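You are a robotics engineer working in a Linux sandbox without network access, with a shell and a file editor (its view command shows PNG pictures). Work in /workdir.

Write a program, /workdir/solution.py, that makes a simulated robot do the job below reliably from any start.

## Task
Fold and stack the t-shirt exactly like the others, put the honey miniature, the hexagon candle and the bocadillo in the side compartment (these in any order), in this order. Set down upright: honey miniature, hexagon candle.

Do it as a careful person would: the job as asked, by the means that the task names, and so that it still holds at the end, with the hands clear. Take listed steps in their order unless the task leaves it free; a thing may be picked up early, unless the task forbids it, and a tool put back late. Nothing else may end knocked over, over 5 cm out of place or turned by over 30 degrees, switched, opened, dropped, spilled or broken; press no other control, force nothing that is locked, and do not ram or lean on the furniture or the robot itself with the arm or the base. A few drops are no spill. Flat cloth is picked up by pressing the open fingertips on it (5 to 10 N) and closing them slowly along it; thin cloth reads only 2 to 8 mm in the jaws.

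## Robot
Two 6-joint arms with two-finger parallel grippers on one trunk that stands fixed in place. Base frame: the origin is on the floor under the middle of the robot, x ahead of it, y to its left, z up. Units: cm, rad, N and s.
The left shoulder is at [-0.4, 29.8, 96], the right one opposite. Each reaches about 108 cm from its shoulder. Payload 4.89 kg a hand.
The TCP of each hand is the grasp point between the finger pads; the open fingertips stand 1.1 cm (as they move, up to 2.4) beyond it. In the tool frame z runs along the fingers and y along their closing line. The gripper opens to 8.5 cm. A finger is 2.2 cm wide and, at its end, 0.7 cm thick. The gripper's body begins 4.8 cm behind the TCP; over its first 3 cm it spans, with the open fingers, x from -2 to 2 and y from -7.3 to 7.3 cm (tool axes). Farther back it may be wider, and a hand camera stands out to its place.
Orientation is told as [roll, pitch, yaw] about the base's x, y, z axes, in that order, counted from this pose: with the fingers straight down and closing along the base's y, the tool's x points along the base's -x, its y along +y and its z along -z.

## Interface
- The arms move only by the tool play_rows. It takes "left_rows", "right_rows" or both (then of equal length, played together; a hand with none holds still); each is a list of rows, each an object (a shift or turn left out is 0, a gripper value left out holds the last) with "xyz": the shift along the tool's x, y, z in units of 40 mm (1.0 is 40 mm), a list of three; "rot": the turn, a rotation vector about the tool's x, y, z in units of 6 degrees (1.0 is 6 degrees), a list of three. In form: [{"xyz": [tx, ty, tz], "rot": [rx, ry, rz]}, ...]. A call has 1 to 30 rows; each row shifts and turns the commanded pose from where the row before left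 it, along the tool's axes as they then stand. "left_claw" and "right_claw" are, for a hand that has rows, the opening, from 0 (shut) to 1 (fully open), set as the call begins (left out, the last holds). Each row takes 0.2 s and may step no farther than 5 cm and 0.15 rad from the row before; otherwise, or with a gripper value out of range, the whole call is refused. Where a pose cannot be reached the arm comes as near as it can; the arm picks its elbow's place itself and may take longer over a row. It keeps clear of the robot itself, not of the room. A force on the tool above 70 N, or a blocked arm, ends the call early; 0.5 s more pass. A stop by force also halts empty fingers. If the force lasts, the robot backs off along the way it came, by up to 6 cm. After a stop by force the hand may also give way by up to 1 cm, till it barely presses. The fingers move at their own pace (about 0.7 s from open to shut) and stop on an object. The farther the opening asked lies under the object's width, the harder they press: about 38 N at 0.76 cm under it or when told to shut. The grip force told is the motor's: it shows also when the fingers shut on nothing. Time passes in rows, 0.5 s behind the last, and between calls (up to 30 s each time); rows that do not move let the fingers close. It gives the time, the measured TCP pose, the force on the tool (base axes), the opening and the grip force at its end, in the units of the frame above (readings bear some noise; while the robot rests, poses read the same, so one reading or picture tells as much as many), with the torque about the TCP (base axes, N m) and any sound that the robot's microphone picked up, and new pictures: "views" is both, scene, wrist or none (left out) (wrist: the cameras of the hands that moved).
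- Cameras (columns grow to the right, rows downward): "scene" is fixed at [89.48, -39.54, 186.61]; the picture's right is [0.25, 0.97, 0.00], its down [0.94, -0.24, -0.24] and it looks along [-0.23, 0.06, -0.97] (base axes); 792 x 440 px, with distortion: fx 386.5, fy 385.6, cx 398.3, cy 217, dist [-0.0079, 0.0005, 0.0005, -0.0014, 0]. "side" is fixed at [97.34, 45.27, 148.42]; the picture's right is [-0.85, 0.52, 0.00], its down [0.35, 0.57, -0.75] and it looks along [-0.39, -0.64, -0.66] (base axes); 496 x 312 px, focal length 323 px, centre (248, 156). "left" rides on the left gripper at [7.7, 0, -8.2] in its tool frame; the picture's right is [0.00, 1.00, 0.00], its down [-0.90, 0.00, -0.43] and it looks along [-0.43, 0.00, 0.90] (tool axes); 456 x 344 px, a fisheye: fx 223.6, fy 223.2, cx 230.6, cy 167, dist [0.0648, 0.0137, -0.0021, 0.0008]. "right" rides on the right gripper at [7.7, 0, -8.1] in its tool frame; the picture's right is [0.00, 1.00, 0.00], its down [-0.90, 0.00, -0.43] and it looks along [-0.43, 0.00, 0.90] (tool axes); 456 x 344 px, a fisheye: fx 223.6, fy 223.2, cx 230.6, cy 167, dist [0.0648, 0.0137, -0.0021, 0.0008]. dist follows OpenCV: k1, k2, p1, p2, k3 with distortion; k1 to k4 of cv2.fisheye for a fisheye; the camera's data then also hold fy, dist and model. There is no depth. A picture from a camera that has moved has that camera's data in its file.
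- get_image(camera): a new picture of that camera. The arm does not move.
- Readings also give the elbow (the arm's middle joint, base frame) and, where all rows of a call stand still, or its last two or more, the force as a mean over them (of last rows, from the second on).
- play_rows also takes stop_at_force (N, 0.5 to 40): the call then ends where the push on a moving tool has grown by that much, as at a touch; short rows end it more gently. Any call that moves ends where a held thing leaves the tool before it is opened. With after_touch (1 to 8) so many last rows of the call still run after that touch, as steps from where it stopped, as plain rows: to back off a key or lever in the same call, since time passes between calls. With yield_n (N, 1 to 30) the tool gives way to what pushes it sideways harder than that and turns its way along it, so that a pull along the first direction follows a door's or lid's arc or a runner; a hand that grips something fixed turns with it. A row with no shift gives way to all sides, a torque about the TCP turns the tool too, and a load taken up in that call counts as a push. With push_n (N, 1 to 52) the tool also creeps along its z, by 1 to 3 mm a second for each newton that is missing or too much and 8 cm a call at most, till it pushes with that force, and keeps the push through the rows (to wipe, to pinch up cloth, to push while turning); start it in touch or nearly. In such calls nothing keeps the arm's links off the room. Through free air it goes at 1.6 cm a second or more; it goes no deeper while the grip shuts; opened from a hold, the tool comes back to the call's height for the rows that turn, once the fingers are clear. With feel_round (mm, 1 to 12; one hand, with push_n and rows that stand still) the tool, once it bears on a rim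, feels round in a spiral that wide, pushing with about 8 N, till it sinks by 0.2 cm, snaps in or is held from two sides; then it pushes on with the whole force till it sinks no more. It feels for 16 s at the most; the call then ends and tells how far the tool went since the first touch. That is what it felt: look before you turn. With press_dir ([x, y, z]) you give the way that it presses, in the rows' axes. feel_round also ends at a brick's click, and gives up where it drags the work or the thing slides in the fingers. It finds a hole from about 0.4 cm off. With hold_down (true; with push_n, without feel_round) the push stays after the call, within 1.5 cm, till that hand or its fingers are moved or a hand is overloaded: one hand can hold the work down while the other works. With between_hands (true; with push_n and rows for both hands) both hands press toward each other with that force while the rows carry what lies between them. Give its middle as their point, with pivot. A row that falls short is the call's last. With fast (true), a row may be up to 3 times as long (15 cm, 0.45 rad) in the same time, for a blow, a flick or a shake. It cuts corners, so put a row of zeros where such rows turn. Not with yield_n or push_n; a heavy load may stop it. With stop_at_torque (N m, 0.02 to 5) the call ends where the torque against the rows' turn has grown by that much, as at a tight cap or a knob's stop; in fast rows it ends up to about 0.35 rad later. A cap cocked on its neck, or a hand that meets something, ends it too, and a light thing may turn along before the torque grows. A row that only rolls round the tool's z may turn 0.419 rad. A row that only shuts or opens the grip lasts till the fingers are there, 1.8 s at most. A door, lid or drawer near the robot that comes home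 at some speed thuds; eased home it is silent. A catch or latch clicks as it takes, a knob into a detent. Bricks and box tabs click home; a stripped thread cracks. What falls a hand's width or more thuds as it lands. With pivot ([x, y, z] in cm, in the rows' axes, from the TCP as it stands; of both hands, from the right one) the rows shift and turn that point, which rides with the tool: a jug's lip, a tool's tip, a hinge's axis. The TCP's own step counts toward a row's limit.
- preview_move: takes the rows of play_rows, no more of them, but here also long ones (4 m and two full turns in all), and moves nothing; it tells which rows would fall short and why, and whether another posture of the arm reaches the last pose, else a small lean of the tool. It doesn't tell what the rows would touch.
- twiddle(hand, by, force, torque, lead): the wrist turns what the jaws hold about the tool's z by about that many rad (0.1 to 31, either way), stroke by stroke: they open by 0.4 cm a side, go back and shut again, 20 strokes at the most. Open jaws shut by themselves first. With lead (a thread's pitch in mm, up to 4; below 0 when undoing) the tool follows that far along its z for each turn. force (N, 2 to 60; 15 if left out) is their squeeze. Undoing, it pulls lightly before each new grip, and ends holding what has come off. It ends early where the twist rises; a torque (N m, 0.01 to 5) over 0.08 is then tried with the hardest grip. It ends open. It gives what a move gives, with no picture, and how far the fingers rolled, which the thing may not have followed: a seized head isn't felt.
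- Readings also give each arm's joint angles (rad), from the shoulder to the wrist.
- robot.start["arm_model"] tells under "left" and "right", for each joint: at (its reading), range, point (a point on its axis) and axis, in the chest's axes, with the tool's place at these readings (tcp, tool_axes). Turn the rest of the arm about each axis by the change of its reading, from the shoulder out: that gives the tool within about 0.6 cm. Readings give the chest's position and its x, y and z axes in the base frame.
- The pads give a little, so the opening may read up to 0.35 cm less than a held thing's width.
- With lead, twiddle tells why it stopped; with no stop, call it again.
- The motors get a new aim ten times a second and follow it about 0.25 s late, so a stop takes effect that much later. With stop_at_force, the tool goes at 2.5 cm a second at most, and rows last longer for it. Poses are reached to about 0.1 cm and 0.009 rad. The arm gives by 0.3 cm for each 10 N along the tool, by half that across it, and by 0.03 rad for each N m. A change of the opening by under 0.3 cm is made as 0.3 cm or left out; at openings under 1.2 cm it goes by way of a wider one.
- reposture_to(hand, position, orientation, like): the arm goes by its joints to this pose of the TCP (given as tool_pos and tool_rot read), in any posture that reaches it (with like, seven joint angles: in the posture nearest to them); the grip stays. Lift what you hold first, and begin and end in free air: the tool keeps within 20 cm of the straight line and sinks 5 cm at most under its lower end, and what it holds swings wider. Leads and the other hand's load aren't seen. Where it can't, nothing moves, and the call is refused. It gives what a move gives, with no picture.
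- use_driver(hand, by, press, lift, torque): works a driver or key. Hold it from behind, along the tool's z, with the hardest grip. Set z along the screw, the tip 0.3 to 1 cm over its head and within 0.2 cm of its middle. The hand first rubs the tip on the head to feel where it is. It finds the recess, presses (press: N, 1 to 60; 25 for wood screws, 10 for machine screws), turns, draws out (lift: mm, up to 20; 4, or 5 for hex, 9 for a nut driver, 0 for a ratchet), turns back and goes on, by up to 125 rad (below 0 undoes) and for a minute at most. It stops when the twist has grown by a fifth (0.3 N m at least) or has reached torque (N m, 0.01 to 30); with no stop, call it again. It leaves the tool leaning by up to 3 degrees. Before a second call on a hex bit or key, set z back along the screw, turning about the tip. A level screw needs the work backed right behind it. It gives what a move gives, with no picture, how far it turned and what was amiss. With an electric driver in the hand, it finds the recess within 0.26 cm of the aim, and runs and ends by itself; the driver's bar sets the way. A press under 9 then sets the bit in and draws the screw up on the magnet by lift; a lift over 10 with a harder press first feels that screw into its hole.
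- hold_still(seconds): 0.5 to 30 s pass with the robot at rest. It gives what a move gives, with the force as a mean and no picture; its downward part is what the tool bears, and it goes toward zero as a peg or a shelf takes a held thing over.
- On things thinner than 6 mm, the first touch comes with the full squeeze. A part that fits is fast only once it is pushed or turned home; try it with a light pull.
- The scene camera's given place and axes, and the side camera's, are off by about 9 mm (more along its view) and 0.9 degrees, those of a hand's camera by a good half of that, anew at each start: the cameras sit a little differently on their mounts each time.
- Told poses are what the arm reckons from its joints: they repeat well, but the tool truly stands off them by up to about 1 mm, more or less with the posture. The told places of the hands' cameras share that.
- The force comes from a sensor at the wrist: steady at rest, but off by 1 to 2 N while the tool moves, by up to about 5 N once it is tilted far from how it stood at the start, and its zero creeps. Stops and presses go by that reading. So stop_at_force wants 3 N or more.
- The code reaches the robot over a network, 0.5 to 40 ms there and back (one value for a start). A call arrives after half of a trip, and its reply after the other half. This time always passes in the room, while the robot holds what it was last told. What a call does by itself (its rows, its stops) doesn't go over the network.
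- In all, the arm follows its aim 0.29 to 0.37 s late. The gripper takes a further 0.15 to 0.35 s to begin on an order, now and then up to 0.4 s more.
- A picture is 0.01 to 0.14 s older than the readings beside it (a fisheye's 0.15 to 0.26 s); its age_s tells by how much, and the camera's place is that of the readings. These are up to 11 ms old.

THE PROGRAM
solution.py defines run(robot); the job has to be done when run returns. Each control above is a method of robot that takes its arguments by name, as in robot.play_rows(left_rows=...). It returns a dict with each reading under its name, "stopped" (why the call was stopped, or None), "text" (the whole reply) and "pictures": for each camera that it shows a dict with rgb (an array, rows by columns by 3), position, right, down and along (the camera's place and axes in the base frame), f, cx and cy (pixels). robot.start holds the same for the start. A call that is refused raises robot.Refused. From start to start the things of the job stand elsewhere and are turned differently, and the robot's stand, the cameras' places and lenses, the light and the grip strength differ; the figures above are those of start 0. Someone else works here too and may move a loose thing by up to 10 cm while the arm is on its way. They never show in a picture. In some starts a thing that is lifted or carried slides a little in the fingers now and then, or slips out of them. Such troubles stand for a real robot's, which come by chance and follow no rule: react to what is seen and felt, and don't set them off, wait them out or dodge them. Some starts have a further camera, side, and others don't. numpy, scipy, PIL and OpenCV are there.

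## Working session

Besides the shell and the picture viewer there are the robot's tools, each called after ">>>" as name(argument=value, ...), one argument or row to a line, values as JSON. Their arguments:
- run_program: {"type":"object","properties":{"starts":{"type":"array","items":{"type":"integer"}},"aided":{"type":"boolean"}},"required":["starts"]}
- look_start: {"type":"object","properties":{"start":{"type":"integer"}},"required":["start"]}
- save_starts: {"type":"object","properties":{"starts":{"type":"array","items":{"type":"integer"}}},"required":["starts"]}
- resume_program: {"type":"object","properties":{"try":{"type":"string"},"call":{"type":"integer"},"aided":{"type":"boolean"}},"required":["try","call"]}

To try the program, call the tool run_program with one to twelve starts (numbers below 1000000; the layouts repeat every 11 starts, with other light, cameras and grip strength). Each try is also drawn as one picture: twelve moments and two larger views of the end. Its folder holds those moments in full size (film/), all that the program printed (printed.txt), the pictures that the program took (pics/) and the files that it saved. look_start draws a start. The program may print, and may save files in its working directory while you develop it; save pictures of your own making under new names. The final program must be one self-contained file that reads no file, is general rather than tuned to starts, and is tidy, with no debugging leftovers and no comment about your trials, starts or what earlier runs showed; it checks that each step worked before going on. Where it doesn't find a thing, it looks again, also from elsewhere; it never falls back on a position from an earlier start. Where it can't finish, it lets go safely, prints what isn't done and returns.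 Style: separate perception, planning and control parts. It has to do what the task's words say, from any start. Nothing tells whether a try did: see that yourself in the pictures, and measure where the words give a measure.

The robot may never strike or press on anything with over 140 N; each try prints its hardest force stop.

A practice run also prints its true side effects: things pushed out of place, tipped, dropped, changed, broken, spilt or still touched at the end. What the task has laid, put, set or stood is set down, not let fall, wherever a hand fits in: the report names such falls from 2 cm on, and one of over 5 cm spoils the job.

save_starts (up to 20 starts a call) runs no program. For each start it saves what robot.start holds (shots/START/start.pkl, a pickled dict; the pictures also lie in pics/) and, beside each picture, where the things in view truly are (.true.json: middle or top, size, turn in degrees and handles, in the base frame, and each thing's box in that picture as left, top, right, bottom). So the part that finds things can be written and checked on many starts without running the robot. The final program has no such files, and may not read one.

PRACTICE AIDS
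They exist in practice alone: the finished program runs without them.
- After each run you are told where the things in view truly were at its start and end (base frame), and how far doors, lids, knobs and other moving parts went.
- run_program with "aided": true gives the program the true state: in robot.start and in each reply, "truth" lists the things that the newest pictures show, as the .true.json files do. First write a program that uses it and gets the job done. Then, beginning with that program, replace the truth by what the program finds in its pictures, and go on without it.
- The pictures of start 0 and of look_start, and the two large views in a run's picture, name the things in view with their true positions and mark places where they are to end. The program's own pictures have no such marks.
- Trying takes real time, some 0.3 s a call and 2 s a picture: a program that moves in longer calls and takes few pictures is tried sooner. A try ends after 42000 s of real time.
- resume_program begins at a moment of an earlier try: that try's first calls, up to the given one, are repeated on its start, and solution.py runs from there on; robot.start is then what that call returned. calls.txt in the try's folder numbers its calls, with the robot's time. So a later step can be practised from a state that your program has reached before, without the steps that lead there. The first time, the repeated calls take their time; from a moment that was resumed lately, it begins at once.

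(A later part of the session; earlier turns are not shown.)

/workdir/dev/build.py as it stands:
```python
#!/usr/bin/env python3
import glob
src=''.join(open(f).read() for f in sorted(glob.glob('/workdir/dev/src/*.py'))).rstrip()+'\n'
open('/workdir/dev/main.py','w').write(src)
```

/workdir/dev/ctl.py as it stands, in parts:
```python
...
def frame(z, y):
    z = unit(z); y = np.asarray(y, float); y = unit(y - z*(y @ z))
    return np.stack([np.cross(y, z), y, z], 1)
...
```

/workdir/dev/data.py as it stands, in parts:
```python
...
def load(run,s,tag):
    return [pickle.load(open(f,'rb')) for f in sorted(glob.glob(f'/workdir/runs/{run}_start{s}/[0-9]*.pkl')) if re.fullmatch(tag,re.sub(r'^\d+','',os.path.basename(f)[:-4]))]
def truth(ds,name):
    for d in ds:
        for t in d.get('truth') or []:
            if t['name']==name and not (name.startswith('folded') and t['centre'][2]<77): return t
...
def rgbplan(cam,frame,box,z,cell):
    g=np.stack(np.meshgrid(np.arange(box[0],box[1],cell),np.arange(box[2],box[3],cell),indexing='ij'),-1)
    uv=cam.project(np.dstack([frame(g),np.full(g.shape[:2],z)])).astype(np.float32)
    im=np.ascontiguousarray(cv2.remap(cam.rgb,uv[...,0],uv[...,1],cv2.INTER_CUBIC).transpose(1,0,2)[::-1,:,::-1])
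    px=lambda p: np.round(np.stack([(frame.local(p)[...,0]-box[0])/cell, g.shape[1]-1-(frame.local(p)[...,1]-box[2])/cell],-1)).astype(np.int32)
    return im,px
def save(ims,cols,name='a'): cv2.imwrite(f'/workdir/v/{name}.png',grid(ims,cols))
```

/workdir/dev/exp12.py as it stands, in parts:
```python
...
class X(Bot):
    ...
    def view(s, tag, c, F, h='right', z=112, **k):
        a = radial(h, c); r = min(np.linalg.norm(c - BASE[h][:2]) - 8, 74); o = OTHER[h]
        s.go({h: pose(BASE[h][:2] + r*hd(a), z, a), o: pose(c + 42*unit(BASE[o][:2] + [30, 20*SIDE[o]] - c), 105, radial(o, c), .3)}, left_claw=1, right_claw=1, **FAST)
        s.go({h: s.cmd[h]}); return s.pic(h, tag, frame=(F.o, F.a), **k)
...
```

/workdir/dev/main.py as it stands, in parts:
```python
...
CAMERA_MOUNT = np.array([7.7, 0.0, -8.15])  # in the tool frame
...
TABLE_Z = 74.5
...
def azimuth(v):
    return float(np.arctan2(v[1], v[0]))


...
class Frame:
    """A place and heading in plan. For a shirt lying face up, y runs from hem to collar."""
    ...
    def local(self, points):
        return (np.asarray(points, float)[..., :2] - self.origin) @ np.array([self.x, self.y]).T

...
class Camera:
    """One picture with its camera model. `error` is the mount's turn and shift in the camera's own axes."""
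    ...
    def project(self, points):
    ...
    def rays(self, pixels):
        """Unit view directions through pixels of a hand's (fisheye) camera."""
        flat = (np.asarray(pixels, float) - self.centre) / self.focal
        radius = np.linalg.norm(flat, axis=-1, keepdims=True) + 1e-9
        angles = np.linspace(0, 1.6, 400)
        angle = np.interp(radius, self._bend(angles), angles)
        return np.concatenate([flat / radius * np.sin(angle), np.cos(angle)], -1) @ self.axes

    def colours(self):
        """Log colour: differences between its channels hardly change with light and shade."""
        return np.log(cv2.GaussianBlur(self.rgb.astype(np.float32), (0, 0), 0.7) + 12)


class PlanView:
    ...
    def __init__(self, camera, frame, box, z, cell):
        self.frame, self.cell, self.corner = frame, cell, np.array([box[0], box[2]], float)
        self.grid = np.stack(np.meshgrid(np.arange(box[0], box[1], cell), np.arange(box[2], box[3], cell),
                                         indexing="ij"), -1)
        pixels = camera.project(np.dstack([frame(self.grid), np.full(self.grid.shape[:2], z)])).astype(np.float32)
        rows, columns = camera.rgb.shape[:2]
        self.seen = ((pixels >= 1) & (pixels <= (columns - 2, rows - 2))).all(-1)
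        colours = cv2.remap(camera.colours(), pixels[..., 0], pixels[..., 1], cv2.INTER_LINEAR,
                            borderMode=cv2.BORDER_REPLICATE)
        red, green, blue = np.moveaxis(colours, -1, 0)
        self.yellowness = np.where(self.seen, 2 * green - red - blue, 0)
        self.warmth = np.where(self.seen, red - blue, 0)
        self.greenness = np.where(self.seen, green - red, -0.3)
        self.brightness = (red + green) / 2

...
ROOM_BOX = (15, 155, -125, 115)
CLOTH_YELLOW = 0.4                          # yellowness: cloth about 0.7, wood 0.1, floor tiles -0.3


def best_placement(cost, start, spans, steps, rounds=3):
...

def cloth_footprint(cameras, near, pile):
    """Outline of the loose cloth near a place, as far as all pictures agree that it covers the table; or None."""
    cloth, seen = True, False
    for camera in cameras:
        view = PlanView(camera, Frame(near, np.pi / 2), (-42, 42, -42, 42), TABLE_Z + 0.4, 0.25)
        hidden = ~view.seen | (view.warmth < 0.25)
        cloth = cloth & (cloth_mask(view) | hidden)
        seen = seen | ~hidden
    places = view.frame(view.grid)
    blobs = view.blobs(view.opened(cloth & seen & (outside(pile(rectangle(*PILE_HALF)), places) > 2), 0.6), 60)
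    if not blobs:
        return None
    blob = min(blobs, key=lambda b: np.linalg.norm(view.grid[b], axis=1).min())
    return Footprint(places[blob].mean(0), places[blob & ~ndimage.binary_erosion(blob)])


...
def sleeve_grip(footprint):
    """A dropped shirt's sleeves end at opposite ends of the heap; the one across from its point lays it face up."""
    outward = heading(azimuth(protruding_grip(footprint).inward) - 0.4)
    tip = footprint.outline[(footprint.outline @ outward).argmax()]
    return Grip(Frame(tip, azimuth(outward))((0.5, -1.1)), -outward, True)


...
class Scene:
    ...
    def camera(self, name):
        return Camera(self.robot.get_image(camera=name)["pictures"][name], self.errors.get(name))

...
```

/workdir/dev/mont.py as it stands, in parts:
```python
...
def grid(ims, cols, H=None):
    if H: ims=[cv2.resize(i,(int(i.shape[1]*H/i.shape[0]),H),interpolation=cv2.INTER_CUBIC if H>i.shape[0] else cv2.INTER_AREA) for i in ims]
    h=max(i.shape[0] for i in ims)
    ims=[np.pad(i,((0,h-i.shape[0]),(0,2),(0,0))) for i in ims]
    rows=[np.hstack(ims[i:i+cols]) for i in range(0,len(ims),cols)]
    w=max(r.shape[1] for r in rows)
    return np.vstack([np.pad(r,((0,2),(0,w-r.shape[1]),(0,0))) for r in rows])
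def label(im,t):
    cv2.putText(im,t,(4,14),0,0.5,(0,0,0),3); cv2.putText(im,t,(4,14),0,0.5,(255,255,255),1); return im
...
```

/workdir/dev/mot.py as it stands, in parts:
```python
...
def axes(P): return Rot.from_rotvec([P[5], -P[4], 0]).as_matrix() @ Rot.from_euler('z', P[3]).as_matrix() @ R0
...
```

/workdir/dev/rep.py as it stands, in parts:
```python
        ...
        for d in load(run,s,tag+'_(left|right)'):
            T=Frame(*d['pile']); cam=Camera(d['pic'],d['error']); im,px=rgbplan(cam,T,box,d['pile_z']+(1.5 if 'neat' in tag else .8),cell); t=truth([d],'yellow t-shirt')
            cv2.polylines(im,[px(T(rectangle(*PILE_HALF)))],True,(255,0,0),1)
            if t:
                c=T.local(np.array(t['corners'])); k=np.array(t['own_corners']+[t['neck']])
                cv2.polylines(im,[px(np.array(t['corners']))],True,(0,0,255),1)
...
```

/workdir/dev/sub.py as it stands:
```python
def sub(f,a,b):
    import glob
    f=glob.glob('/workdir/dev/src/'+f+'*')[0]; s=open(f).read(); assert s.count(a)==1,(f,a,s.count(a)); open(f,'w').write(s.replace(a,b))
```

View /workdir/v/a.png

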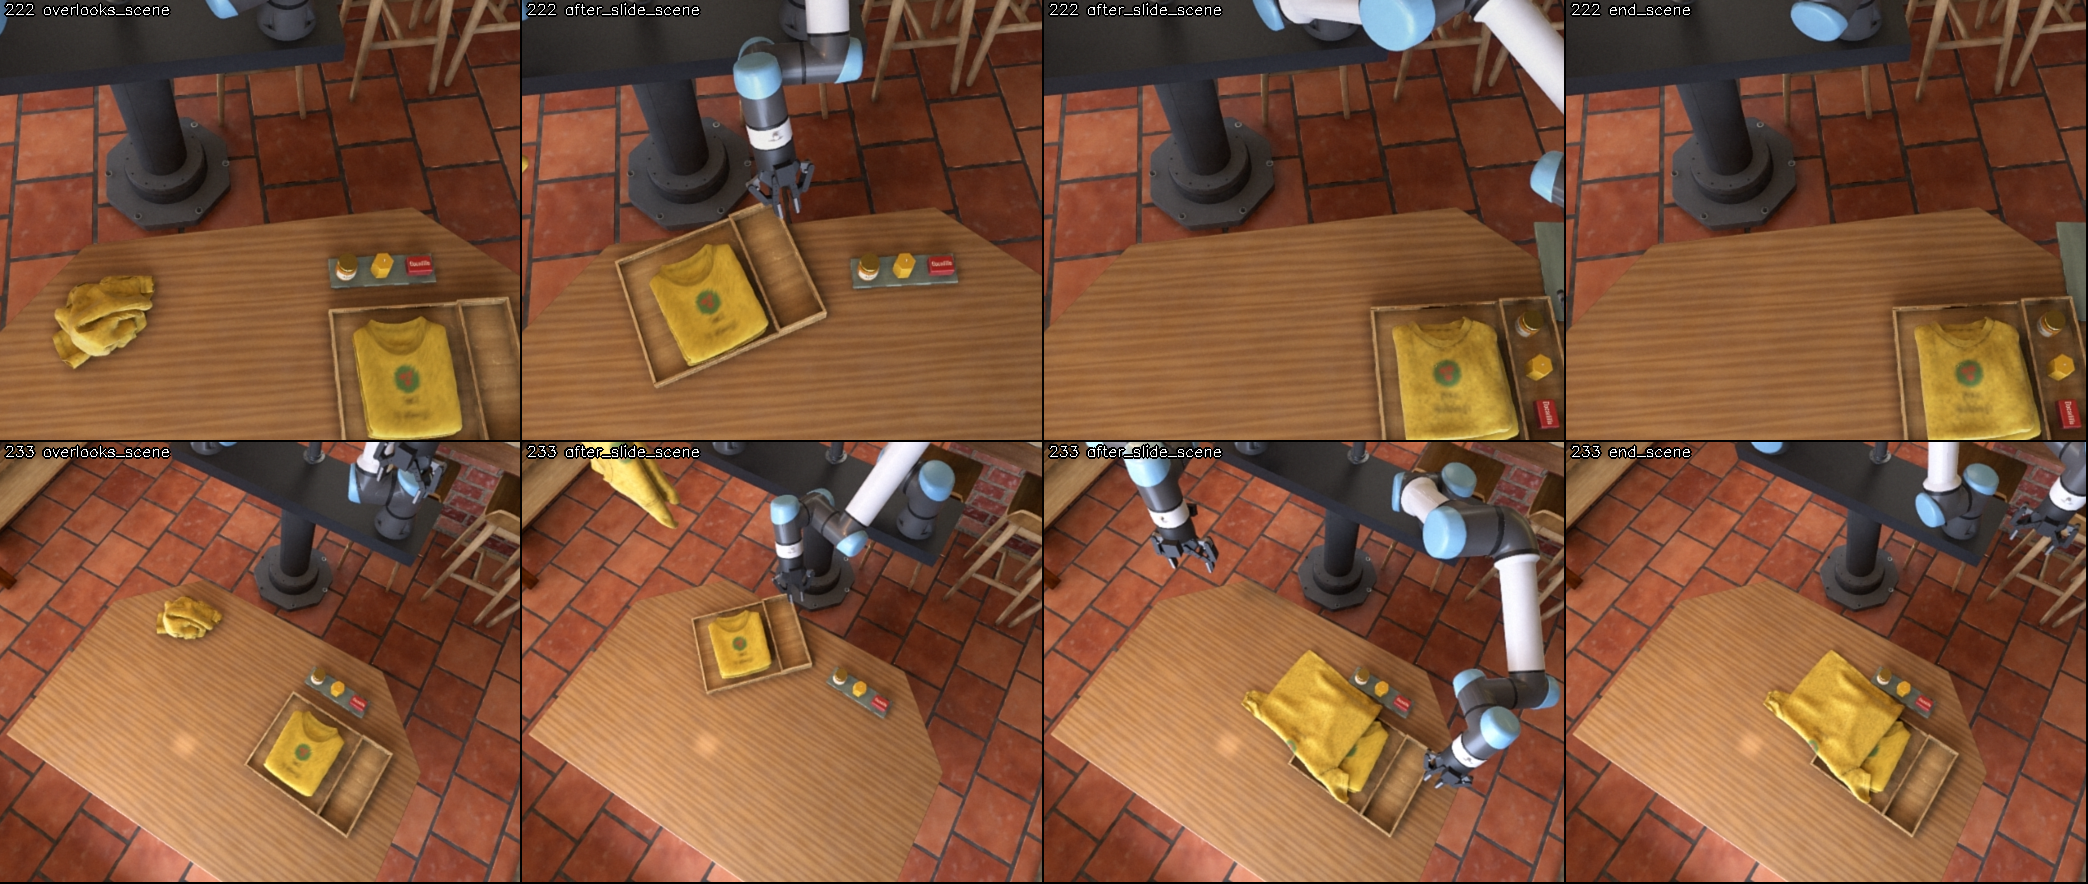

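```bash
cd /workdir/dev; cat > t33.py <<'E'
from main import *; from data import *
ims=[]; out={}
for s in list(range(220,231))+[233]:
    ds=load('014',s,'find_shirt_right')[:2]; t=truth(ds,'yellow t-shirt'); k=np.array(t['own_corners'])
    cams=[Camera(d['pic'],d['error']) for d in ds]; pile=Frame(*ds[0]['pile'])
    fp=cloth_footprint(cams,np.array(t['centre'][:2]),pile)
    F=Frame((k[2,:2]+k[3,:2])/2,azimuth(k[3]-k[2]))
    out[s]=(fp,F.origin,F.angle,k)
    for c in cams:
        im,px=rgbplan(c,F,(-16,16,-16,16),TABLE_Z+.4,.15)
        for p in px(fp.outline): cv2.circle(im,tuple(p),0,(255,0,0))
        cv2.circle(im,tuple(px(fp.middle)),3,(0,0,255)); cv2.circle(im,tuple(px(sleeve_grip(fp).place)),3,(255,255,255))
        for i,p in enumerate(k): cv2.putText(im,str(i),tuple(px(p)+[-3,4]),0,.35,(0,0,0),1)
        ims.append(label(im,str(s)))
    l=F.local(fp.outline); m=F.local(fp.middle); r=np.linalg.norm(l-m,axis=1)
    print(s,m,'far2 %.1f far3 %.1f'%(r[l[:,1]<0].max(),r[l[:,1]>0].max()))
save(ims,8); pickle.dump({s:(tuple(v[0]),)+v[1:] for s,v in out.items()},open('fp14.pkl','wb'))
E
python t33.py
```

```text
220 [-1.64  0.53] far2 12.5 far3 11.4
221 [-1.67  0.54] far2 12.2 far3 11.5
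222 [-1.6   0.43] far2 12.7 far3 12.1
223 [-1.75  0.35] far2 12.6 far3 11.2
224 [-1.95  0.64] far2 12.7 far3 11.2
225 [-1.96  0.53] far2 12.6 far3 11.0
226 [-1.76  0.77] far2 12.7 far3 11.0
227 [-1.85  0.47] far2 12.6 far3 11.2
228 [-1.61  0.41] far2 12.5 far3 11.4
229 [-2.05  0.62] far2 12.6 far3 10.9
230 [-1.78  0.58] far2 12.5 far3 11.3
233 [-1.49  0.48] far2 11.2 far3 11.7
```

View /workdir/v/a.png

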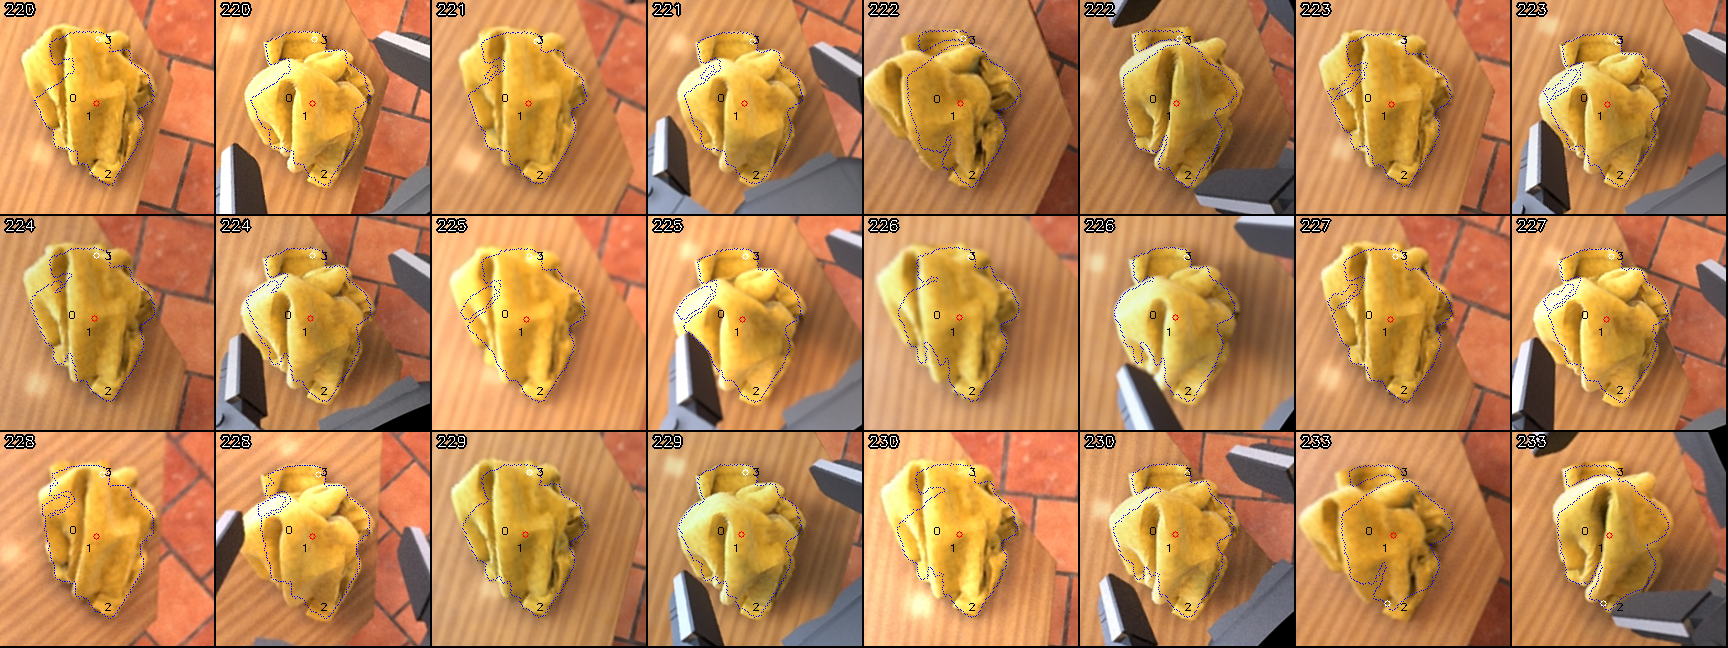

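```bash
cd /workdir/runs; grep -l "left the tool" */log.txt | head -30; grep -h -B3 -A6 "left the tool" 009*/log.txt | cut -c1-220 | head -60
```

```text
005_start112/log.txt
005_start35/log.txt
009_start0/log.txt
009_start10/log.txt
009_start14/log.txt
009_start7/log.txt
009_start8/log.txt
010_start14/log.txt
011_start20/log.txt
012_start23/log.txt
012_start29/log.txt
012_start33/log.txt
dev {'left': np.float64(8.881784197001252e-16), 'right': np.float64(1.7763568394002505e-15)}
#30 [50.1s r1509]   pressed L[83.6  7.1] z74.85 F[ 0.1  2.1 11.8] w4.32 R[ 86.  -18.8] z74.68 F[-1.7  0.4  8.2] w4.05 
#31 [55.8s r2044]   shut L[83.7  7.1] z74.89 F[ 2.9  1.2 12.4] w3.24 R[ 86.  -18.8] z74.84 F[-3.1 -0.1 11.2] w0.49 
   !! stopped in row 7 (left hand): the held thing left the tool; the commanded pose is now the measured one
#32 [58.0s r2198] over pile L[74.2  6.5] z96.73 F[ 0.2 -0.5  0.5] w0.0 R[ 78.9 -18.2] z96.61 F[-0.4  0.7 -1. ] w0.43 stopped in row 7 (left hand): the held thing left the tool; the commanded pose is now the measured one
   stretch 26.1 0.21
   stretch 27.1 0.12
   stretch 28.1 -0.0
   stretch 29.1 0.16
  == sh [-14.  -9.  -2.] [  9.1 -14.9  -3.7] [-12.6 -19.   -4.6] [-20.4  13.9  17.4] [-18.6   3.6   6.2] top 20.1
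Lh 40.37894736842105 {'left': 0.0, 'right': 0.0}
--
   ask 4.4 4.43 0.1
   ask 4.1000000000000005 4.21 1.9
   ask 3.8000000000000003 4.21 16.5
   !! stopped in row 5 (right hand): the held thing left the tool; the commanded pose is now the measured one
#72 [107.3s r3616]   over R[57.4 -7.2] z86.51 F[ 0.3 -0.4  0. ] w3.81 stopped in row 5 (right hand): the held thing left the tool; the commanded pose is now the measured one
#75 [126.0s r3660]   down R[63.3 14.6] z76.44 F[-0.2 -0.3  0. ] w3.81 
77.35138539167093 0.0
{'name': 'hexagon candle', 'centre': [56.5, -27.7, 77.8], 'size': [4.2, 3.6, 5.0], 'yaw': -67.0, 'tilt': 0, 'foot_top_z': [75.3, 80.3]}
   ask 3.8000000000000003 3.81 0.0
   ask 3.5 3.65 3.6
   ask 3.2 3.65 18.7
--
  == laid [ 6.6 28.7  0.5] [16.9 11.4  0.3] [18.  25.4  0.2] [-23.7  31.4   2.6] [-1.6 36.8  0.3] top 6.6
collar 0.54 [-2. 35.] 0.0
dev {'left': np.float64(8.881784197001252e-16), 'right': np.float64(8.881784197001252e-16)}
   !! stopped in row 10 (right hand): the held thing left the tool; the commanded pose is now the measured one
#31 [57.8s r1874]   pressed L[79.6 21.1] z74.52 F[-2.   0.7  6. ] w4.05 R[55.6  5.1] z74.40 F[ 1.  -0.3  8.2] w5.61 
#32 [63.5s r2148]   shut L[79.7 21.1] z74.69 F[ 1.1 -0.7  9.6] w0.48 R[55.6  5.1] z74.40 F[ 1.2 -0.5  8.3] w5.61 
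   !! stopped in row 5 (right hand): the held thing left the tool; the commanded pose is now the measured one
#33 [65.2s r2221] over pile L[81.6 17.3] z86.95 F[-0.8  0.5 -0.8] w0.44 R[58.3  1.1] z86.83 F[-0.1  0.2 -0.5] w0.0 stopped in row 5 (right hand): the held thing left the tool; the commanded pose is now the measured one
   stretch 29.3 -0.3
   stretch 30.3 0.2
   stretch 31.3 -0.4
   stretch 32.3 0.17
  == sh [ 21.6 -14.4  -4.4] [  2.4 -23.7  -4.5] [ 17.2 -28.1   3.4] [29.8 11.8 -4.6] [ 27.  -13.7  -2.6] top 9.4
Lh 39.7 {'left': 0.0, 'right': 0.0}
--
  == half [-12.2  14.6  -1.5] [ 3.7 12.8 -1.9] [8.5 3.  0.2] [-24.3 -11.1  -4.4] [-15.4   5.8  -0.2] top 3.8
#46 [76.6s r2341]   pressed L[63.7  2.4] z79.25 F[1.  0.2 1.8] w4.01 R[ 54.5 -11.3] z79.52 F[-4.9 -3.5 11.6] w4.01 
#47 [79.4s r2512]   shut L[63.6  2.4] z79.30 F[ 0.6 -0.1  2.2] w0.0 R[ 54.6 -11.2] z79.65 F[-0.6  0.4  9.4] w0.48 
   !! stopped in row 3 (left hand): the held thing left the tool; the commanded pose is now the measured one
#48 [80.4s r2578] line A L[64.2  2.2] z82.40 F[ 0.7 -0.3  0.3] w0.0 R[ 55.  -11.6] z82.35 F[-0.6  0.2 -0.3] w0.44 stopped in row 3 (left hand): the held thing left the tool; the commanded pose is now the measured one
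  == a [-12.2  14.8  -1.7] [ 1.2 13.5  2.7] [6.5 5.  0.5] [-24.2 -10.9  -4.2] [-14.1   6.6   0.4] top 5.4
#54 [87.4s r2914] z laid L[60.   5.2] z81.24 F[0.9 0.4 0.4] w0.0 R[50.5 -8.9] z81.18 F[ 0.8 -1.  -0.6] w0.44 
  == done [ 4.  15.1 -4.1] [ 8.4 12.9 -0.6] [4.  6.2 0.2] [-9.4  2.3  0.5] [-7.2 11.6  3.8] top 7.5
{'name': 'yellow t-shirt', 'centre': [58.3, -11.6, 81.9], 'corners': [[57.3, -3.7, 83.7], [46.1, -13.3, 77.0], [55.7, -22.3, 79.4], [68.9, -13.3, 79.7]], 'top_z': 86.7, 'own_corners': [[49.2, -17.4, 75.1], [46.8, -13.1, 
{'name': 'side compartment', 'top': [46.5, 2.8, 75.1], 'size': [9.0, 26.4], 'yaw': 146.0}
{'name': 'honey miniature', 'centre': [43.4, -29.7, 78.1], 'size': [4.2, 4.2, 5.7], 'yaw': -45.0, 'tilt': 0, 'foot_top_z': [75.3, 81.0]}
--
   ask 4.4 4.83 2.7
   ask 4.1000000000000005 4.41 3.1
   ask 3.8000000000000003 4.2 3.3
   !! stopped in row 3 (right hand): the held thing left the tool; the commanded pose is now the measured one
#70 [123.6s r3343]   over R[ 44.4 -30.4] z86.35 F[ 0.6 -0.8  0.3] w3.93 stopped in row 3 (right hand): the held thing left the tool; the commanded pose is now the measured one
#71 [125.7s r3385]   down R[ 45.4 -30.2] z85.02 F[ 1.1 -0.7  1.8] w3.8 stopped in row 8 (right hand): the force on the tool changed by as much as was asked; the commanded pose now lies on the row's line, as far along as 
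77.35138539167093 0.1
{'name': 'hexagon candle', 'centre': [47.8, -36.3, 77.8], 'size': [4.2, 3.6, 5.0], 'yaw': -45.0, 'tilt': 0, 'foot_top_z': [75.3, 80.3]}
   !! stopped in row 6 (right hand): the force on the tool passed its limit at 70 N (the readings are from after the stop); the commanded pose is now the measured one
```

```bash
cd /workdir/runs; for s in 0 7 8 10 14; do echo "== 009 $s"; grep -A200 "'name': 'side compartment'" 009_start$s/log.txt | cut -c1-200 | head -34; done | head -120; for f in 010_start14 011_start20 012_start23 012_start29 012_start33; do echo == $f; grep -B2 "left the tool" $f/log.txt | cut -c1-200 | head -4; done
```

```text
== 009 0
{'name': 'side compartment', 'top': [58.2, 8.2, 75.1], 'size': [9.0, 26.4], 'yaw': 141.0}
{'name': 'honey miniature', 'centre': [53.6, -21.0, 78.1], 'size': [4.2, 4.2, 5.7], 'yaw': -67.0, 'tilt': 0, 'foot_top_z': [75.3, 81.0]}
   ask 4.4 4.43 0.1
   ask 4.1000000000000005 4.21 1.9
   ask 3.8000000000000003 4.21 16.5
   !! stopped in row 5 (right hand): the held thing left the tool; the commanded pose is now the measured one
#72 [107.3s r3616]   over R[57.4 -7.2] z86.51 F[ 0.3 -0.4  0. ] w3.81 stopped in row 5 (right hand): the held thing left the tool; the commanded pose is now the measured one
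#75 [126.0s r3660]   down R[63.3 14.6] z76.44 F[-0.2 -0.3  0. ] w3.81 
77.35138539167093 0.0
{'name': 'hexagon candle', 'centre': [56.5, -27.7, 77.8], 'size': [4.2, 3.6, 5.0], 'yaw': -67.0, 'tilt': 0, 'foot_top_z': [75.3, 80.3]}
   ask 3.8000000000000003 3.81 0.0
   ask 3.5 3.65 3.6
   ask 3.2 3.65 18.7
#82 [139.0s r3700]   over R[58.1  8.1] z77.30 F[-0.3  0.4 -0.8] w3.65 
#83 [140.4s r3705]   down R[58.2  8.1] z76.72 F[0.1 0.6 0.6] w3.65 stopped in row 4 (right hand): the force on the tool changed by as much as was asked; the commanded pose now lies on the row's line, 
76.72826676592364 18.9
{'name': 'bocadillo', 'centre': [59.6, -34.9, 76.6], 'size': [5.0, 3.4, 2.6], 'yaw': -67.0, 'tilt': 0, 'foot_top_z': [75.3, 77.9]}
   ask 3.6 3.65 0.1
   ask 3.3 3.4 0.7
   ask 3.0 3.4 18.2
#90 [152.4s r3739]   over R[52.9  1.7] z76.24 F[ 0.1  0.5 -1. ] w3.4 
#91 [153.8s r3746]   down R[53.   1.7] z75.63 F[-0.1  0.1  0.1] w3.4 stopped in row 4 (right hand): the force on the tool changed by as much as was asked; the commanded pose now lies on the row's line
75.45028071387848 18.0
#96 [158.9s r3761] end L[42.1 47. ] z104.96 F[ 0.7 -0.5  0. ] w8.48 R[52.3  2.7] z112.01 F[ 0.1 -0.4 -1. ] w8.53 
== 009 7
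{'name': 'side compartment', 'top': [44.3, -32.4, 82.2], 'size': [9.0, 26.4], 'yaw': 178.0}
{'name': 'honey miniature', 'centre': [43.2, -30.6, 78.1], 'size': [4.2, 4.2, 5.7], 'yaw': -46.0, 'tilt': 0, 'foot_top_z': [75.3, 81.0]}
   !! stopped in row 5 (right hand): the force on the tool passed its limit at 71 N (the readings are from after the stop); the commanded pose is now the measured one
   ask 4.4 4.83 2.7
   ask 4.1000000000000005 4.41 3.1
   ask 3.8000000000000003 4.2 3.3
   !! stopped in row 3 (right hand): the held thing left the tool; the commanded pose is now the measured one
#70 [123.6s r3343]   over R[ 44.4 -30.4] z86.35 F[ 0.6 -0.8  0.3] w3.93 stopped in row 3 (right hand): the held thing left the tool; the commanded pose is now the measured one
#71 [125.7s r3385]   down R[ 45.4 -30.2] z85.02 F[ 1.1 -0.7  1.8] w3.8 stopped in row 8 (right hand): the force on the tool changed by as much as was asked; the commanded pose now lies on the row's li
77.35138539167093 0.1
{'name': 'hexagon candle', 'centre': [47.8, -36.3, 77.8], 'size': [4.2, 3.6, 5.0], 'yaw': -45.0, 'tilt': 0, 'foot_top_z': [75.3, 80.3]}
   !! stopped in row 6 (right hand): the force on the tool passed its limit at 70 N (the readings are from after the stop); the commanded pose is now the measured one
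   ask 3.8000000000000003 3.63 2.3
   !! stopped in row 1 (right hand): the held thing left the tool; the commanded pose is now the measured one
   ask 3.5 3.72 0.4
   ask 3.2 3.32 0.6
   !! stopped in row 8 (right hand): the force on the tool passed its limit at 70 N (the readings are from after the stop); the commanded pose is now the measured one
#78 [138.4s r3516]   over R[ 45.  -32.5] z81.49 F[0.9 1.5 8.1] w3.76 stopped in row 8 (right hand): the force on the tool passed its limit at 70 N (the readings are from after the stop); the commanded
#79 [139.4s r3528]   down R[ 45.1 -32.5] z81.93 F[ 0.9 -0.3  4.6] w3.67 stopped in row 2 (right hand): the force on the tool changed by as much as was asked; the commanded pose now lies on the row's l
76.72826676592364 2.9
{'name': 'bocadillo', 'centre': [53.7, -41.6, 76.6], 'size': [5.0, 3.4, 2.6], 'yaw': -45.0, 'tilt': 0, 'foot_top_z': [75.3, 77.9]}
   !! stopped in row 6 (right hand): the force on the tool passed its limit at 70 N (the readings are from after the stop); the commanded pose is now the measured one
   ask 3.6 3.67 1.6
   ask 3.3 3.32 2.2
   ask 3.0 3.09 2.5
#86 [155.2s r3601]   over R[ 36.5 -35.8] z76.29 F[ 0.4 -0.8  0.7] w3.04 
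#87 [156.9s r3605]   down R[ 36.6 -35.7] z74.85 F[ 0.5 -0.7  0.9] w3.04 
75.45028071387848 0.1
#92 [163.4s r3621] end L[40.7  9.4] z104.93 F[ 0.3 -0.1 -0.8] w8.53 R[ 36.5 -34.5] z112.03 F[ 0.6 -0.8  0.2] w8.53 
== 009 8
{'name': 'side compartment', 'top': [56.9, -7.0, 75.1], 'size': [9.0, 26.4], 'yaw': 124.0}
{'name': 'honey miniature', 'centre': [38.6, -35.8, 78.1], 'size': [4.2, 4.2, 5.7], 'yaw': 117.0, 'tilt': 0, 'foot_top_z': [75.3, 81.0]}
   ask 4.4 4.41 0.2
   ask 4.1000000000000005 4.2 2.3
   ask 3.8000000000000003 4.2 18.6
#73 [112.4s r3252]   over R[63.8 -2.3] z78.17 F[ 0.   0.2 -1.5] w4.2 
#74 [113.8s r3257]   down R[63.8 -2.2] z77.53 F[ 0.  -0.2  0.4] w4.2 stopped in row 4 (right hand): the force on the tool changed by as much as was asked; the commanded pose now lies on the row's line
77.35138539167093 18.5
{'name': 'hexagon candle', 'centre': [35.3, -29.3, 77.8], 'size': [4.2, 3.6, 5.0], 'yaw': 117.0, 'tilt': 0, 'foot_top_z': [75.3, 80.3]}
   ask 3.8000000000000003 3.84 0.1
   ask 3.5 3.65 24.5
#80 [123.1s r3286]   over R[56.8 -7. ] z77.56 F[ 0.   0.1 -0.3] w3.65 
#81 [124.5s r3292]   down R[56.8 -7. ] z76.91 F[-0.1  0.1 -0.1] w3.65 stopped in row 4 (right hand): the force on the tool changed by as much as was asked; the commanded pose now lies on the row's lin
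76.72826676592364 24.4
{'name': 'bocadillo', 'centre': [31.7, -22.3, 76.6], 'size': [5.0, 3.4, 2.6], 'yaw': 117.0, 'tilt': 0, 'foot_top_z': [75.3, 77.9]}
   ask 3.6 3.65 0.0
   ask 3.3 3.4 0.9
   ask 3.0 3.4 17.8
   !! stopped in row 6 (right hand): the held thing left the tool; the commanded pose is now the measured one
#88 [134.0s r3315]   over R[ 43.7 -15.4] z84.68 F[-0.3  0.   0.5] w3.0 stopped in row 6 (right hand): the held thing left the tool; the commanded pose is now the measured one
#90 [143.9s r3362]   down R[ 50.  -11.7] z75.02 F[0.1 0.5 0.6] w3.0 stopped in row 12 (right hand): the force on the tool changed by as much as was asked; the commanded pose now lies on the row's line
75.45028071387848 0.4
#95 [149.1s r3427] end L[44.8 33.2] z105.02 F[ 0.1 -1.4  0.1] w8.47 R[ 50.4 -11.5] z112.01 F[ 0.1 -0.1 -0.3] w8.51 
== 009 10
{'name': 'side compartment', 'top': [65.1, 4.8, 75.1], 'size': [9.0, 26.4], 'yaw': 127.0}
{'name': 'honey miniature', 'centre': [45.2, -28.2, 78.1], 'size': [4.2, 4.2, 5.7], 'yaw': -14.0, 'tilt': 0, 'foot_top_z': [75.3, 81.0]}
   ask 4.4 4.49 0.1
   ask 4.1000000000000005 4.22 2.2
   ask 3.8000000000000003 4.22 20.7
#73 [120.0s r3006]   over R[71.7 10.2] z78.85 F[2.6 1.1 9.1] w4.22 
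#74 [121.0s r3046]   down R[71.7 10.1] z78.82 F[ 2.3 -0.1  2.6] w4.22 stopped in row 3 (right hand): the force on the tool changed by as much as was asked; the commanded pose now lies on the row's lin
77.35138539167093 20.5
{'name': 'hexagon candle', 'centre': [52.3, -29.9, 77.8], 'size': [4.2, 3.6, 5.0], 'yaw': -14.0, 'tilt': 0, 'foot_top_z': [75.3, 80.3]}
   ask 3.8000000000000003 3.81 0.1
   ask 3.5 3.64 2.5
   ask 3.2 3.64 20.8
#81 [133.1s r3200]   over R[65.1  4.8] z78.44 F[-2.  -3.7 17.9] w3.64 
#82 [134.1s r3254]   down R[65.1  4.8] z78.66 F[ 1.1 -0.9  5.8] w3.64 stopped in row 2 (right hand): the force on the tool changed by as much as was asked; the commanded pose now lies on the row's lin
76.72826676592364 20.6
{'name': 'bocadillo', 'centre': [60.0, -31.8, 76.6], 'size': [5.0, 3.4, 2.6], 'yaw': -14.0, 'tilt': 0, 'foot_top_z': [75.3, 77.9]}
   ask 3.6 3.64 0.0
   ask 3.3 3.4 0.8
   ask 3.0 3.4 19.9
#89 [146.3s r3438]   over R[58.5 -0.4] z76.29 F[-0.7 -1.   6.5] w3.4 
#90 [147.4s r3488]   down R[58.5 -0.5] z76.31 F[-0.1 -0.1  2.1] w3.4 stopped in row 3 (right hand): the force on the tool changed by as much as was asked; the commanded pose now lies on the row's line
75.45028071387848 20.4
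#95 [152.3s r3542] end L[46.1 42.3] z105.13 F[-1.   0.  -0.2] w8.53 R[59.   0.1] z111.87 F[ 0.4  0.2 -0.5] w8.53 
== 009 14
{'name': 'side compartment', 'top': [46.5, 2.8, 75.1], 'size': [9.0, 26.4], 'yaw': 146.0}
{'name': 'honey miniature', 'centre': [43.4, -29.7, 78.1], 'size': [4.2, 4.2, 5.7], 'yaw': -45.0, 'tilt': 0, 'foot_top_z': [75.3, 81.0]}
   ask 4.4 4.45 0.1
   ask 4.1000000000000005 4.22 1.4
   ask 3.8000000000000003 4.22 20.5
   !! right hand out of reach, approached as far as the arm can: row 9 (row 9: the arm would meet the other arm; short by 3.4 cm and 0.14 rad)
#69 [103.5s r3016]   over R[50.1  4.9] z85.96 F[ 0.  -1.  -1.5] w4.22 
#71 [111.7s r3039]   down R[50.1  4.9] z85.90 F[ 0.2 -0.8 -1.9] w4.22 
77.35138539167093 20.7
   !! right hand out of reach, approached as far as the arm can: row 1 (row 1: the arm would meet the other arm; short by 5.6 cm and 0.0 rad)
{'name': 'hexagon candle', 'centre': [48.6, -34.9, 77.8], 'size': [4.2, 3.6, 5.0], 'yaw': -45.0, 'tilt': 0, 'foot_top_z': [75.3, 80.3]}
   ask 3.8000000000000003 3.84 0.0
   ask 3.5 3.64 2.5
   ask 3.2 3.64 19.8
#78 [123.0s r3073]   over R[46.5  2.7] z77.57 F[-0.6 -0.5 -0.6] w3.64 
#79 [124.5s r3079]   down R[46.6  2.7] z76.78 F[ 0.3 -0.2  0. ] w3.64 stopped in row 5 (right hand): the force on the tool changed by as much as was asked; the commanded pose now lies on the row's lin
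== 010_start14
   press {'left': (np.float64(79.24), np.float64(6.8)), 'right': (np.float64(79.62), np.float64(5.9))}
#51 [78.2s r2026]   shut L[68.9 -2.3] z79.49 F[0.3 0.4 5.6] w0.0 R[ 61.1 -14.1] z79.96 F[0.5 0.2 5. ] w0.37 
   !! stopped in row 4 (left hand): the held thing left the tool; the commanded pose is now the measured one
#52 [79.5s r2072] line A L[67.8 -1.2] z85.95 F[ 0.6 -0.1  0.3] w0.0 R[ 59.7 -13.3] z86.17 F[-0.1  0.2  0.4] w0.31 stopped in row 4 (left hand): the held thing left the tool; the commanded pose is now 
== 011_start20
   press r 74.72 5.3
#36 [52.0s r1265]   shut L[85.7  0.1] z74.74 F[-1.8 -0.6  7.4] w0.13 R[ 86.4 -25.9] z74.89 F[-1.   0.   7.6] w0.2 
   !! stopped in row 4 (left hand): the held thing left the tool; the commanded pose is now the measured one
#37 [53.5s r1323] over pile L[82.8  0. ] z81.32 F[-0.4 -0.4  1.6] w0.0 R[ 83.5 -26. ] z81.50 F[ 1.2 -0.2  0.2] w0.15 stopped in row 4 (left hand): the held thing left the tool; the commanded pose is n
== 012_start23
  jaws [-0.4  2.2 -2.2]
#26 [36.8s r1266] air grasp L[ 77.8 -27.3] z103.61 F[ 0.8 -0.4  2.7] w0.11 R[ 74. -27.] z154.98 F[-2.4  0.8  1.1] w0.29 
   !! stopped in row 12 (left hand): the held thing left the tool; the commanded pose is now the measured one
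#27 [39.7s r1353] level L[ 62.  -13.9] z111.86 F[ 1.5 -0.2  0.8] w0.0 R[ 75.8 -55.5] z114.13 F[-1.4  0.3  0.9] w0.29 stopped in row 12 (left hand): the held thing left the tool; the commanded pose is 
== 012_start29
{'name': 'bocadillo', 'centre': [53.8, -41.5, 76.6], 'size': [5.0, 3.4, 2.6], 'yaw': -46.0, 'tilt': 0, 'foot_top_z': [75.3, 77.9]}
   grip 3.38 18.8
   !! stopped in row 6 (right hand): the held thing left the tool; the commanded pose is now the measured one
#108 [154.5s r2779]   slip R[ 49.  -26.6] z79.19 F[0.4 0.5 1. ] w2.81 stopped in row 6 (right hand): the held thing left the tool; the commanded pose is now the measured one
== 012_start33
  == sh [-22.   12.    5.1] [ 7.6 10.   4.1] [12.9  9.8 34. ] [-25.4  10.1  35.2] [-6.8 16.9 43.9] top 45.8
  == u [-20.6   5.1  -4.5] [ 7.1 12.  -1. ] [ 12.7 -15.8   9.1] [-25.  -15.3  10.5] [-6.8 -8.6 18.3] top 19.9
   !! stopped in row 12 (left hand): the held thing left the tool; the commanded pose is now the measured one
#62 [81.0s r2156] half laid L[61.7 -2.1] z81.01 F[0.2 1.1 0.5] w0.0 R[ 85.9 -20.7] z81.17 F[ 0.5 -2.5  2.6] w0.2 stopped in row 12 (left hand): the held thing left the tool; the commanded pose is now 
```

```bash
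cd /workdir/dev; python - <<'E'
from sub import sub
sub('30','''    def colours(self):''','''    def behind_fingers(self, points):
        """Which points the open gripper hides from the camera that rides on it."""
        right, down, along = np.moveaxis((points - self.position) @ self.axes.T, -1, 0)
        to_fingers = (CAMERA_MOUNT[0] - 1.1) / np.maximum(0.9 * down + 0.43 * along, 1e-6)
        y, z = np.abs(right * to_fingers), CAMERA_MOUNT[2] + (0.9 * along - 0.43 * down) * to_fingers
        return self.fisheye & ((z < 1.5) & (y > 2.9) & (y < 6.5 - z) | (z < -3))

    def colours(self):''')
sub('30','''        pixels = camera.project(np.dstack([frame(self.grid), np.full(self.grid.shape[:2], z)])).astype(np.float32)
        rows, columns = camera.rgb.shape[:2]
        self.seen = ((pixels >= 1) & (pixels <= (columns - 2, rows - 2))).all(-1)
''','''        points = np.dstack([frame(self.grid), np.full(self.grid.shape[:2], z)])
        pixels = camera.project(points).astype(np.float32)
        rows, columns = camera.rgb.shape[:2]
        self.seen = ((pixels >= 1) & (pixels <= (columns - 2, rows - 2))).all(-1) & ~camera.behind_fingers(points)
''')
E
python build.py; python - <<'E'
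from main import *; from data import *
ims=[]
for s,tag in ((233,'find_shirt_right'),(220,'measure_pile_left')):
  for d in load('014',s,tag)[:2]:
    c=Camera(d['pic'],d['error']); uv=np.stack(np.meshgrid(np.arange(456),np.arange(344)),-1); m=c.behind_fingers(c.position+30*c.rays(uv))
    im=c.rgb[...,::-1].copy(); im[m^ndimage.binary_erosion(m)]=(255,0,0); ims.append(im)
save(ims,4)
E
```

```text
(no output)
```

View /workdir/v/a.png

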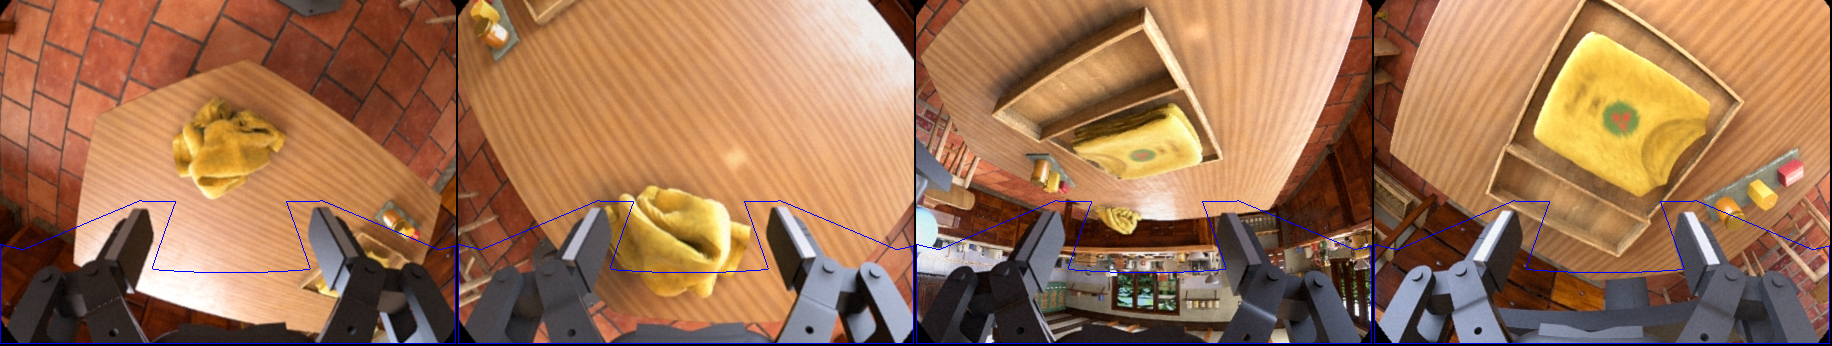

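```bash
cd /workdir/dev; python - <<'E'
from sub import sub
sub('30','((z < 1.5) & (y > 2.9) & (y < 6.5 - z) | (z < -3))','((z < 1.4) & (y > np.clip(3.8 + 0.3 * z, 2.7, 4)) & (y < 6.3 - z) | (z < -6))')
sub('50' if 'def cloth_footprint' in open('src/50_shirt_eyes.py').read() else '40','hidden = ~view.seen | (view.warmth < 0.25)','hidden = ~view.seen | (view.warmth < 0.25) | (view.brightness > GLARE)')
sub('40','''floor tiles -0.3
''','''floor tiles -0.3
GLARE = np.log(235 + 12)                    # a brightness at which colours wash out
''')
E
python build.py; cat > t33.py <<'E'
from main import *; from data import *
ims=[]
for s in list(range(220,231))+[233]:
    ds=load('014',s,'find_shirt_right')[:2]; t=truth(ds,'yellow t-shirt'); k=np.array(t['own_corners'])
    cams=[Camera(d['pic'],d['error']) for d in ds]; pile=Frame(*ds[0]['pile'])
    fp=cloth_footprint(cams,np.array(t['centre'][:2]),pile)
    F=Frame((k[2,:2]+k[3,:2])/2,azimuth(k[3]-k[2]))
    for c in cams[1:]:
        im,px=rgbplan(c,F,(-16,16,-16,16),TABLE_Z+.4,.12)
        for p in px(fp.outline): cv2.circle(im,tuple(p),0,(255,0,0))
        cv2.circle(im,tuple(px(fp.middle)),3,(0,0,255)); cv2.circle(im,tuple(px(sleeve_grip(fp).place)),3,(255,255,255))
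        for i,p in enumerate(k): cv2.putText(im,str(i),tuple(px(p)+[-3,4]),0,.35,(0,0,0),1)
        ims.append(label(im,str(s)))
    l=F.local(fp.outline); m=F.local(fp.middle); r=np.linalg.norm(l-m,axis=1)
    print(s,m,'far2 %.1f far3 %.1f'%(r[l[:,1]<0].max(),r[l[:,1]>0].max()), F.local(sleeve_grip(fp).place)-F.local(k[3]))
save(ims,6)
E
python t33.py
```

```text
220 [-1.89  0.6 ] far2 12.4 far3 11.2 [-1.82  0.01]
221 [-1.88  0.62] far2 12.3 far3 11.2 [-0.04 -0.43]
222 [-1.59  0.42] far2 12.7 far3 12.1 [-1.14  0.09]
223 [-1.89  0.41] far2 12.7 far3 11.1 [-0.24 -0.49]
224 [-2.01  0.69] far2 12.7 far3 11.1 [-1.61 -0.06]
225 [-1.71  0.35] far2 12.4 far3 11.3 [-2.38 -0.13]
226 [-1.65  0.64] far2 12.5 far3 11.1 [-0.07 -0.31]
227 [-1.92  0.5 ] far2 12.6 far3 11.2 [-1.2  -0.14]
228 [-1.64  0.41] far2 12.5 far3 11.4 [-0.39 -0.65]
229 [-2.01  0.58] far2 12.5 far3 11.0 [-1.44 -0.16]
230 [-1.58  0.59] far2 12.5 far3 11.4 [ 0.07 -0.33]
233 [-1.71  0.36] far2 12.8 far3 11.9 [-1.32 -0.36]
```

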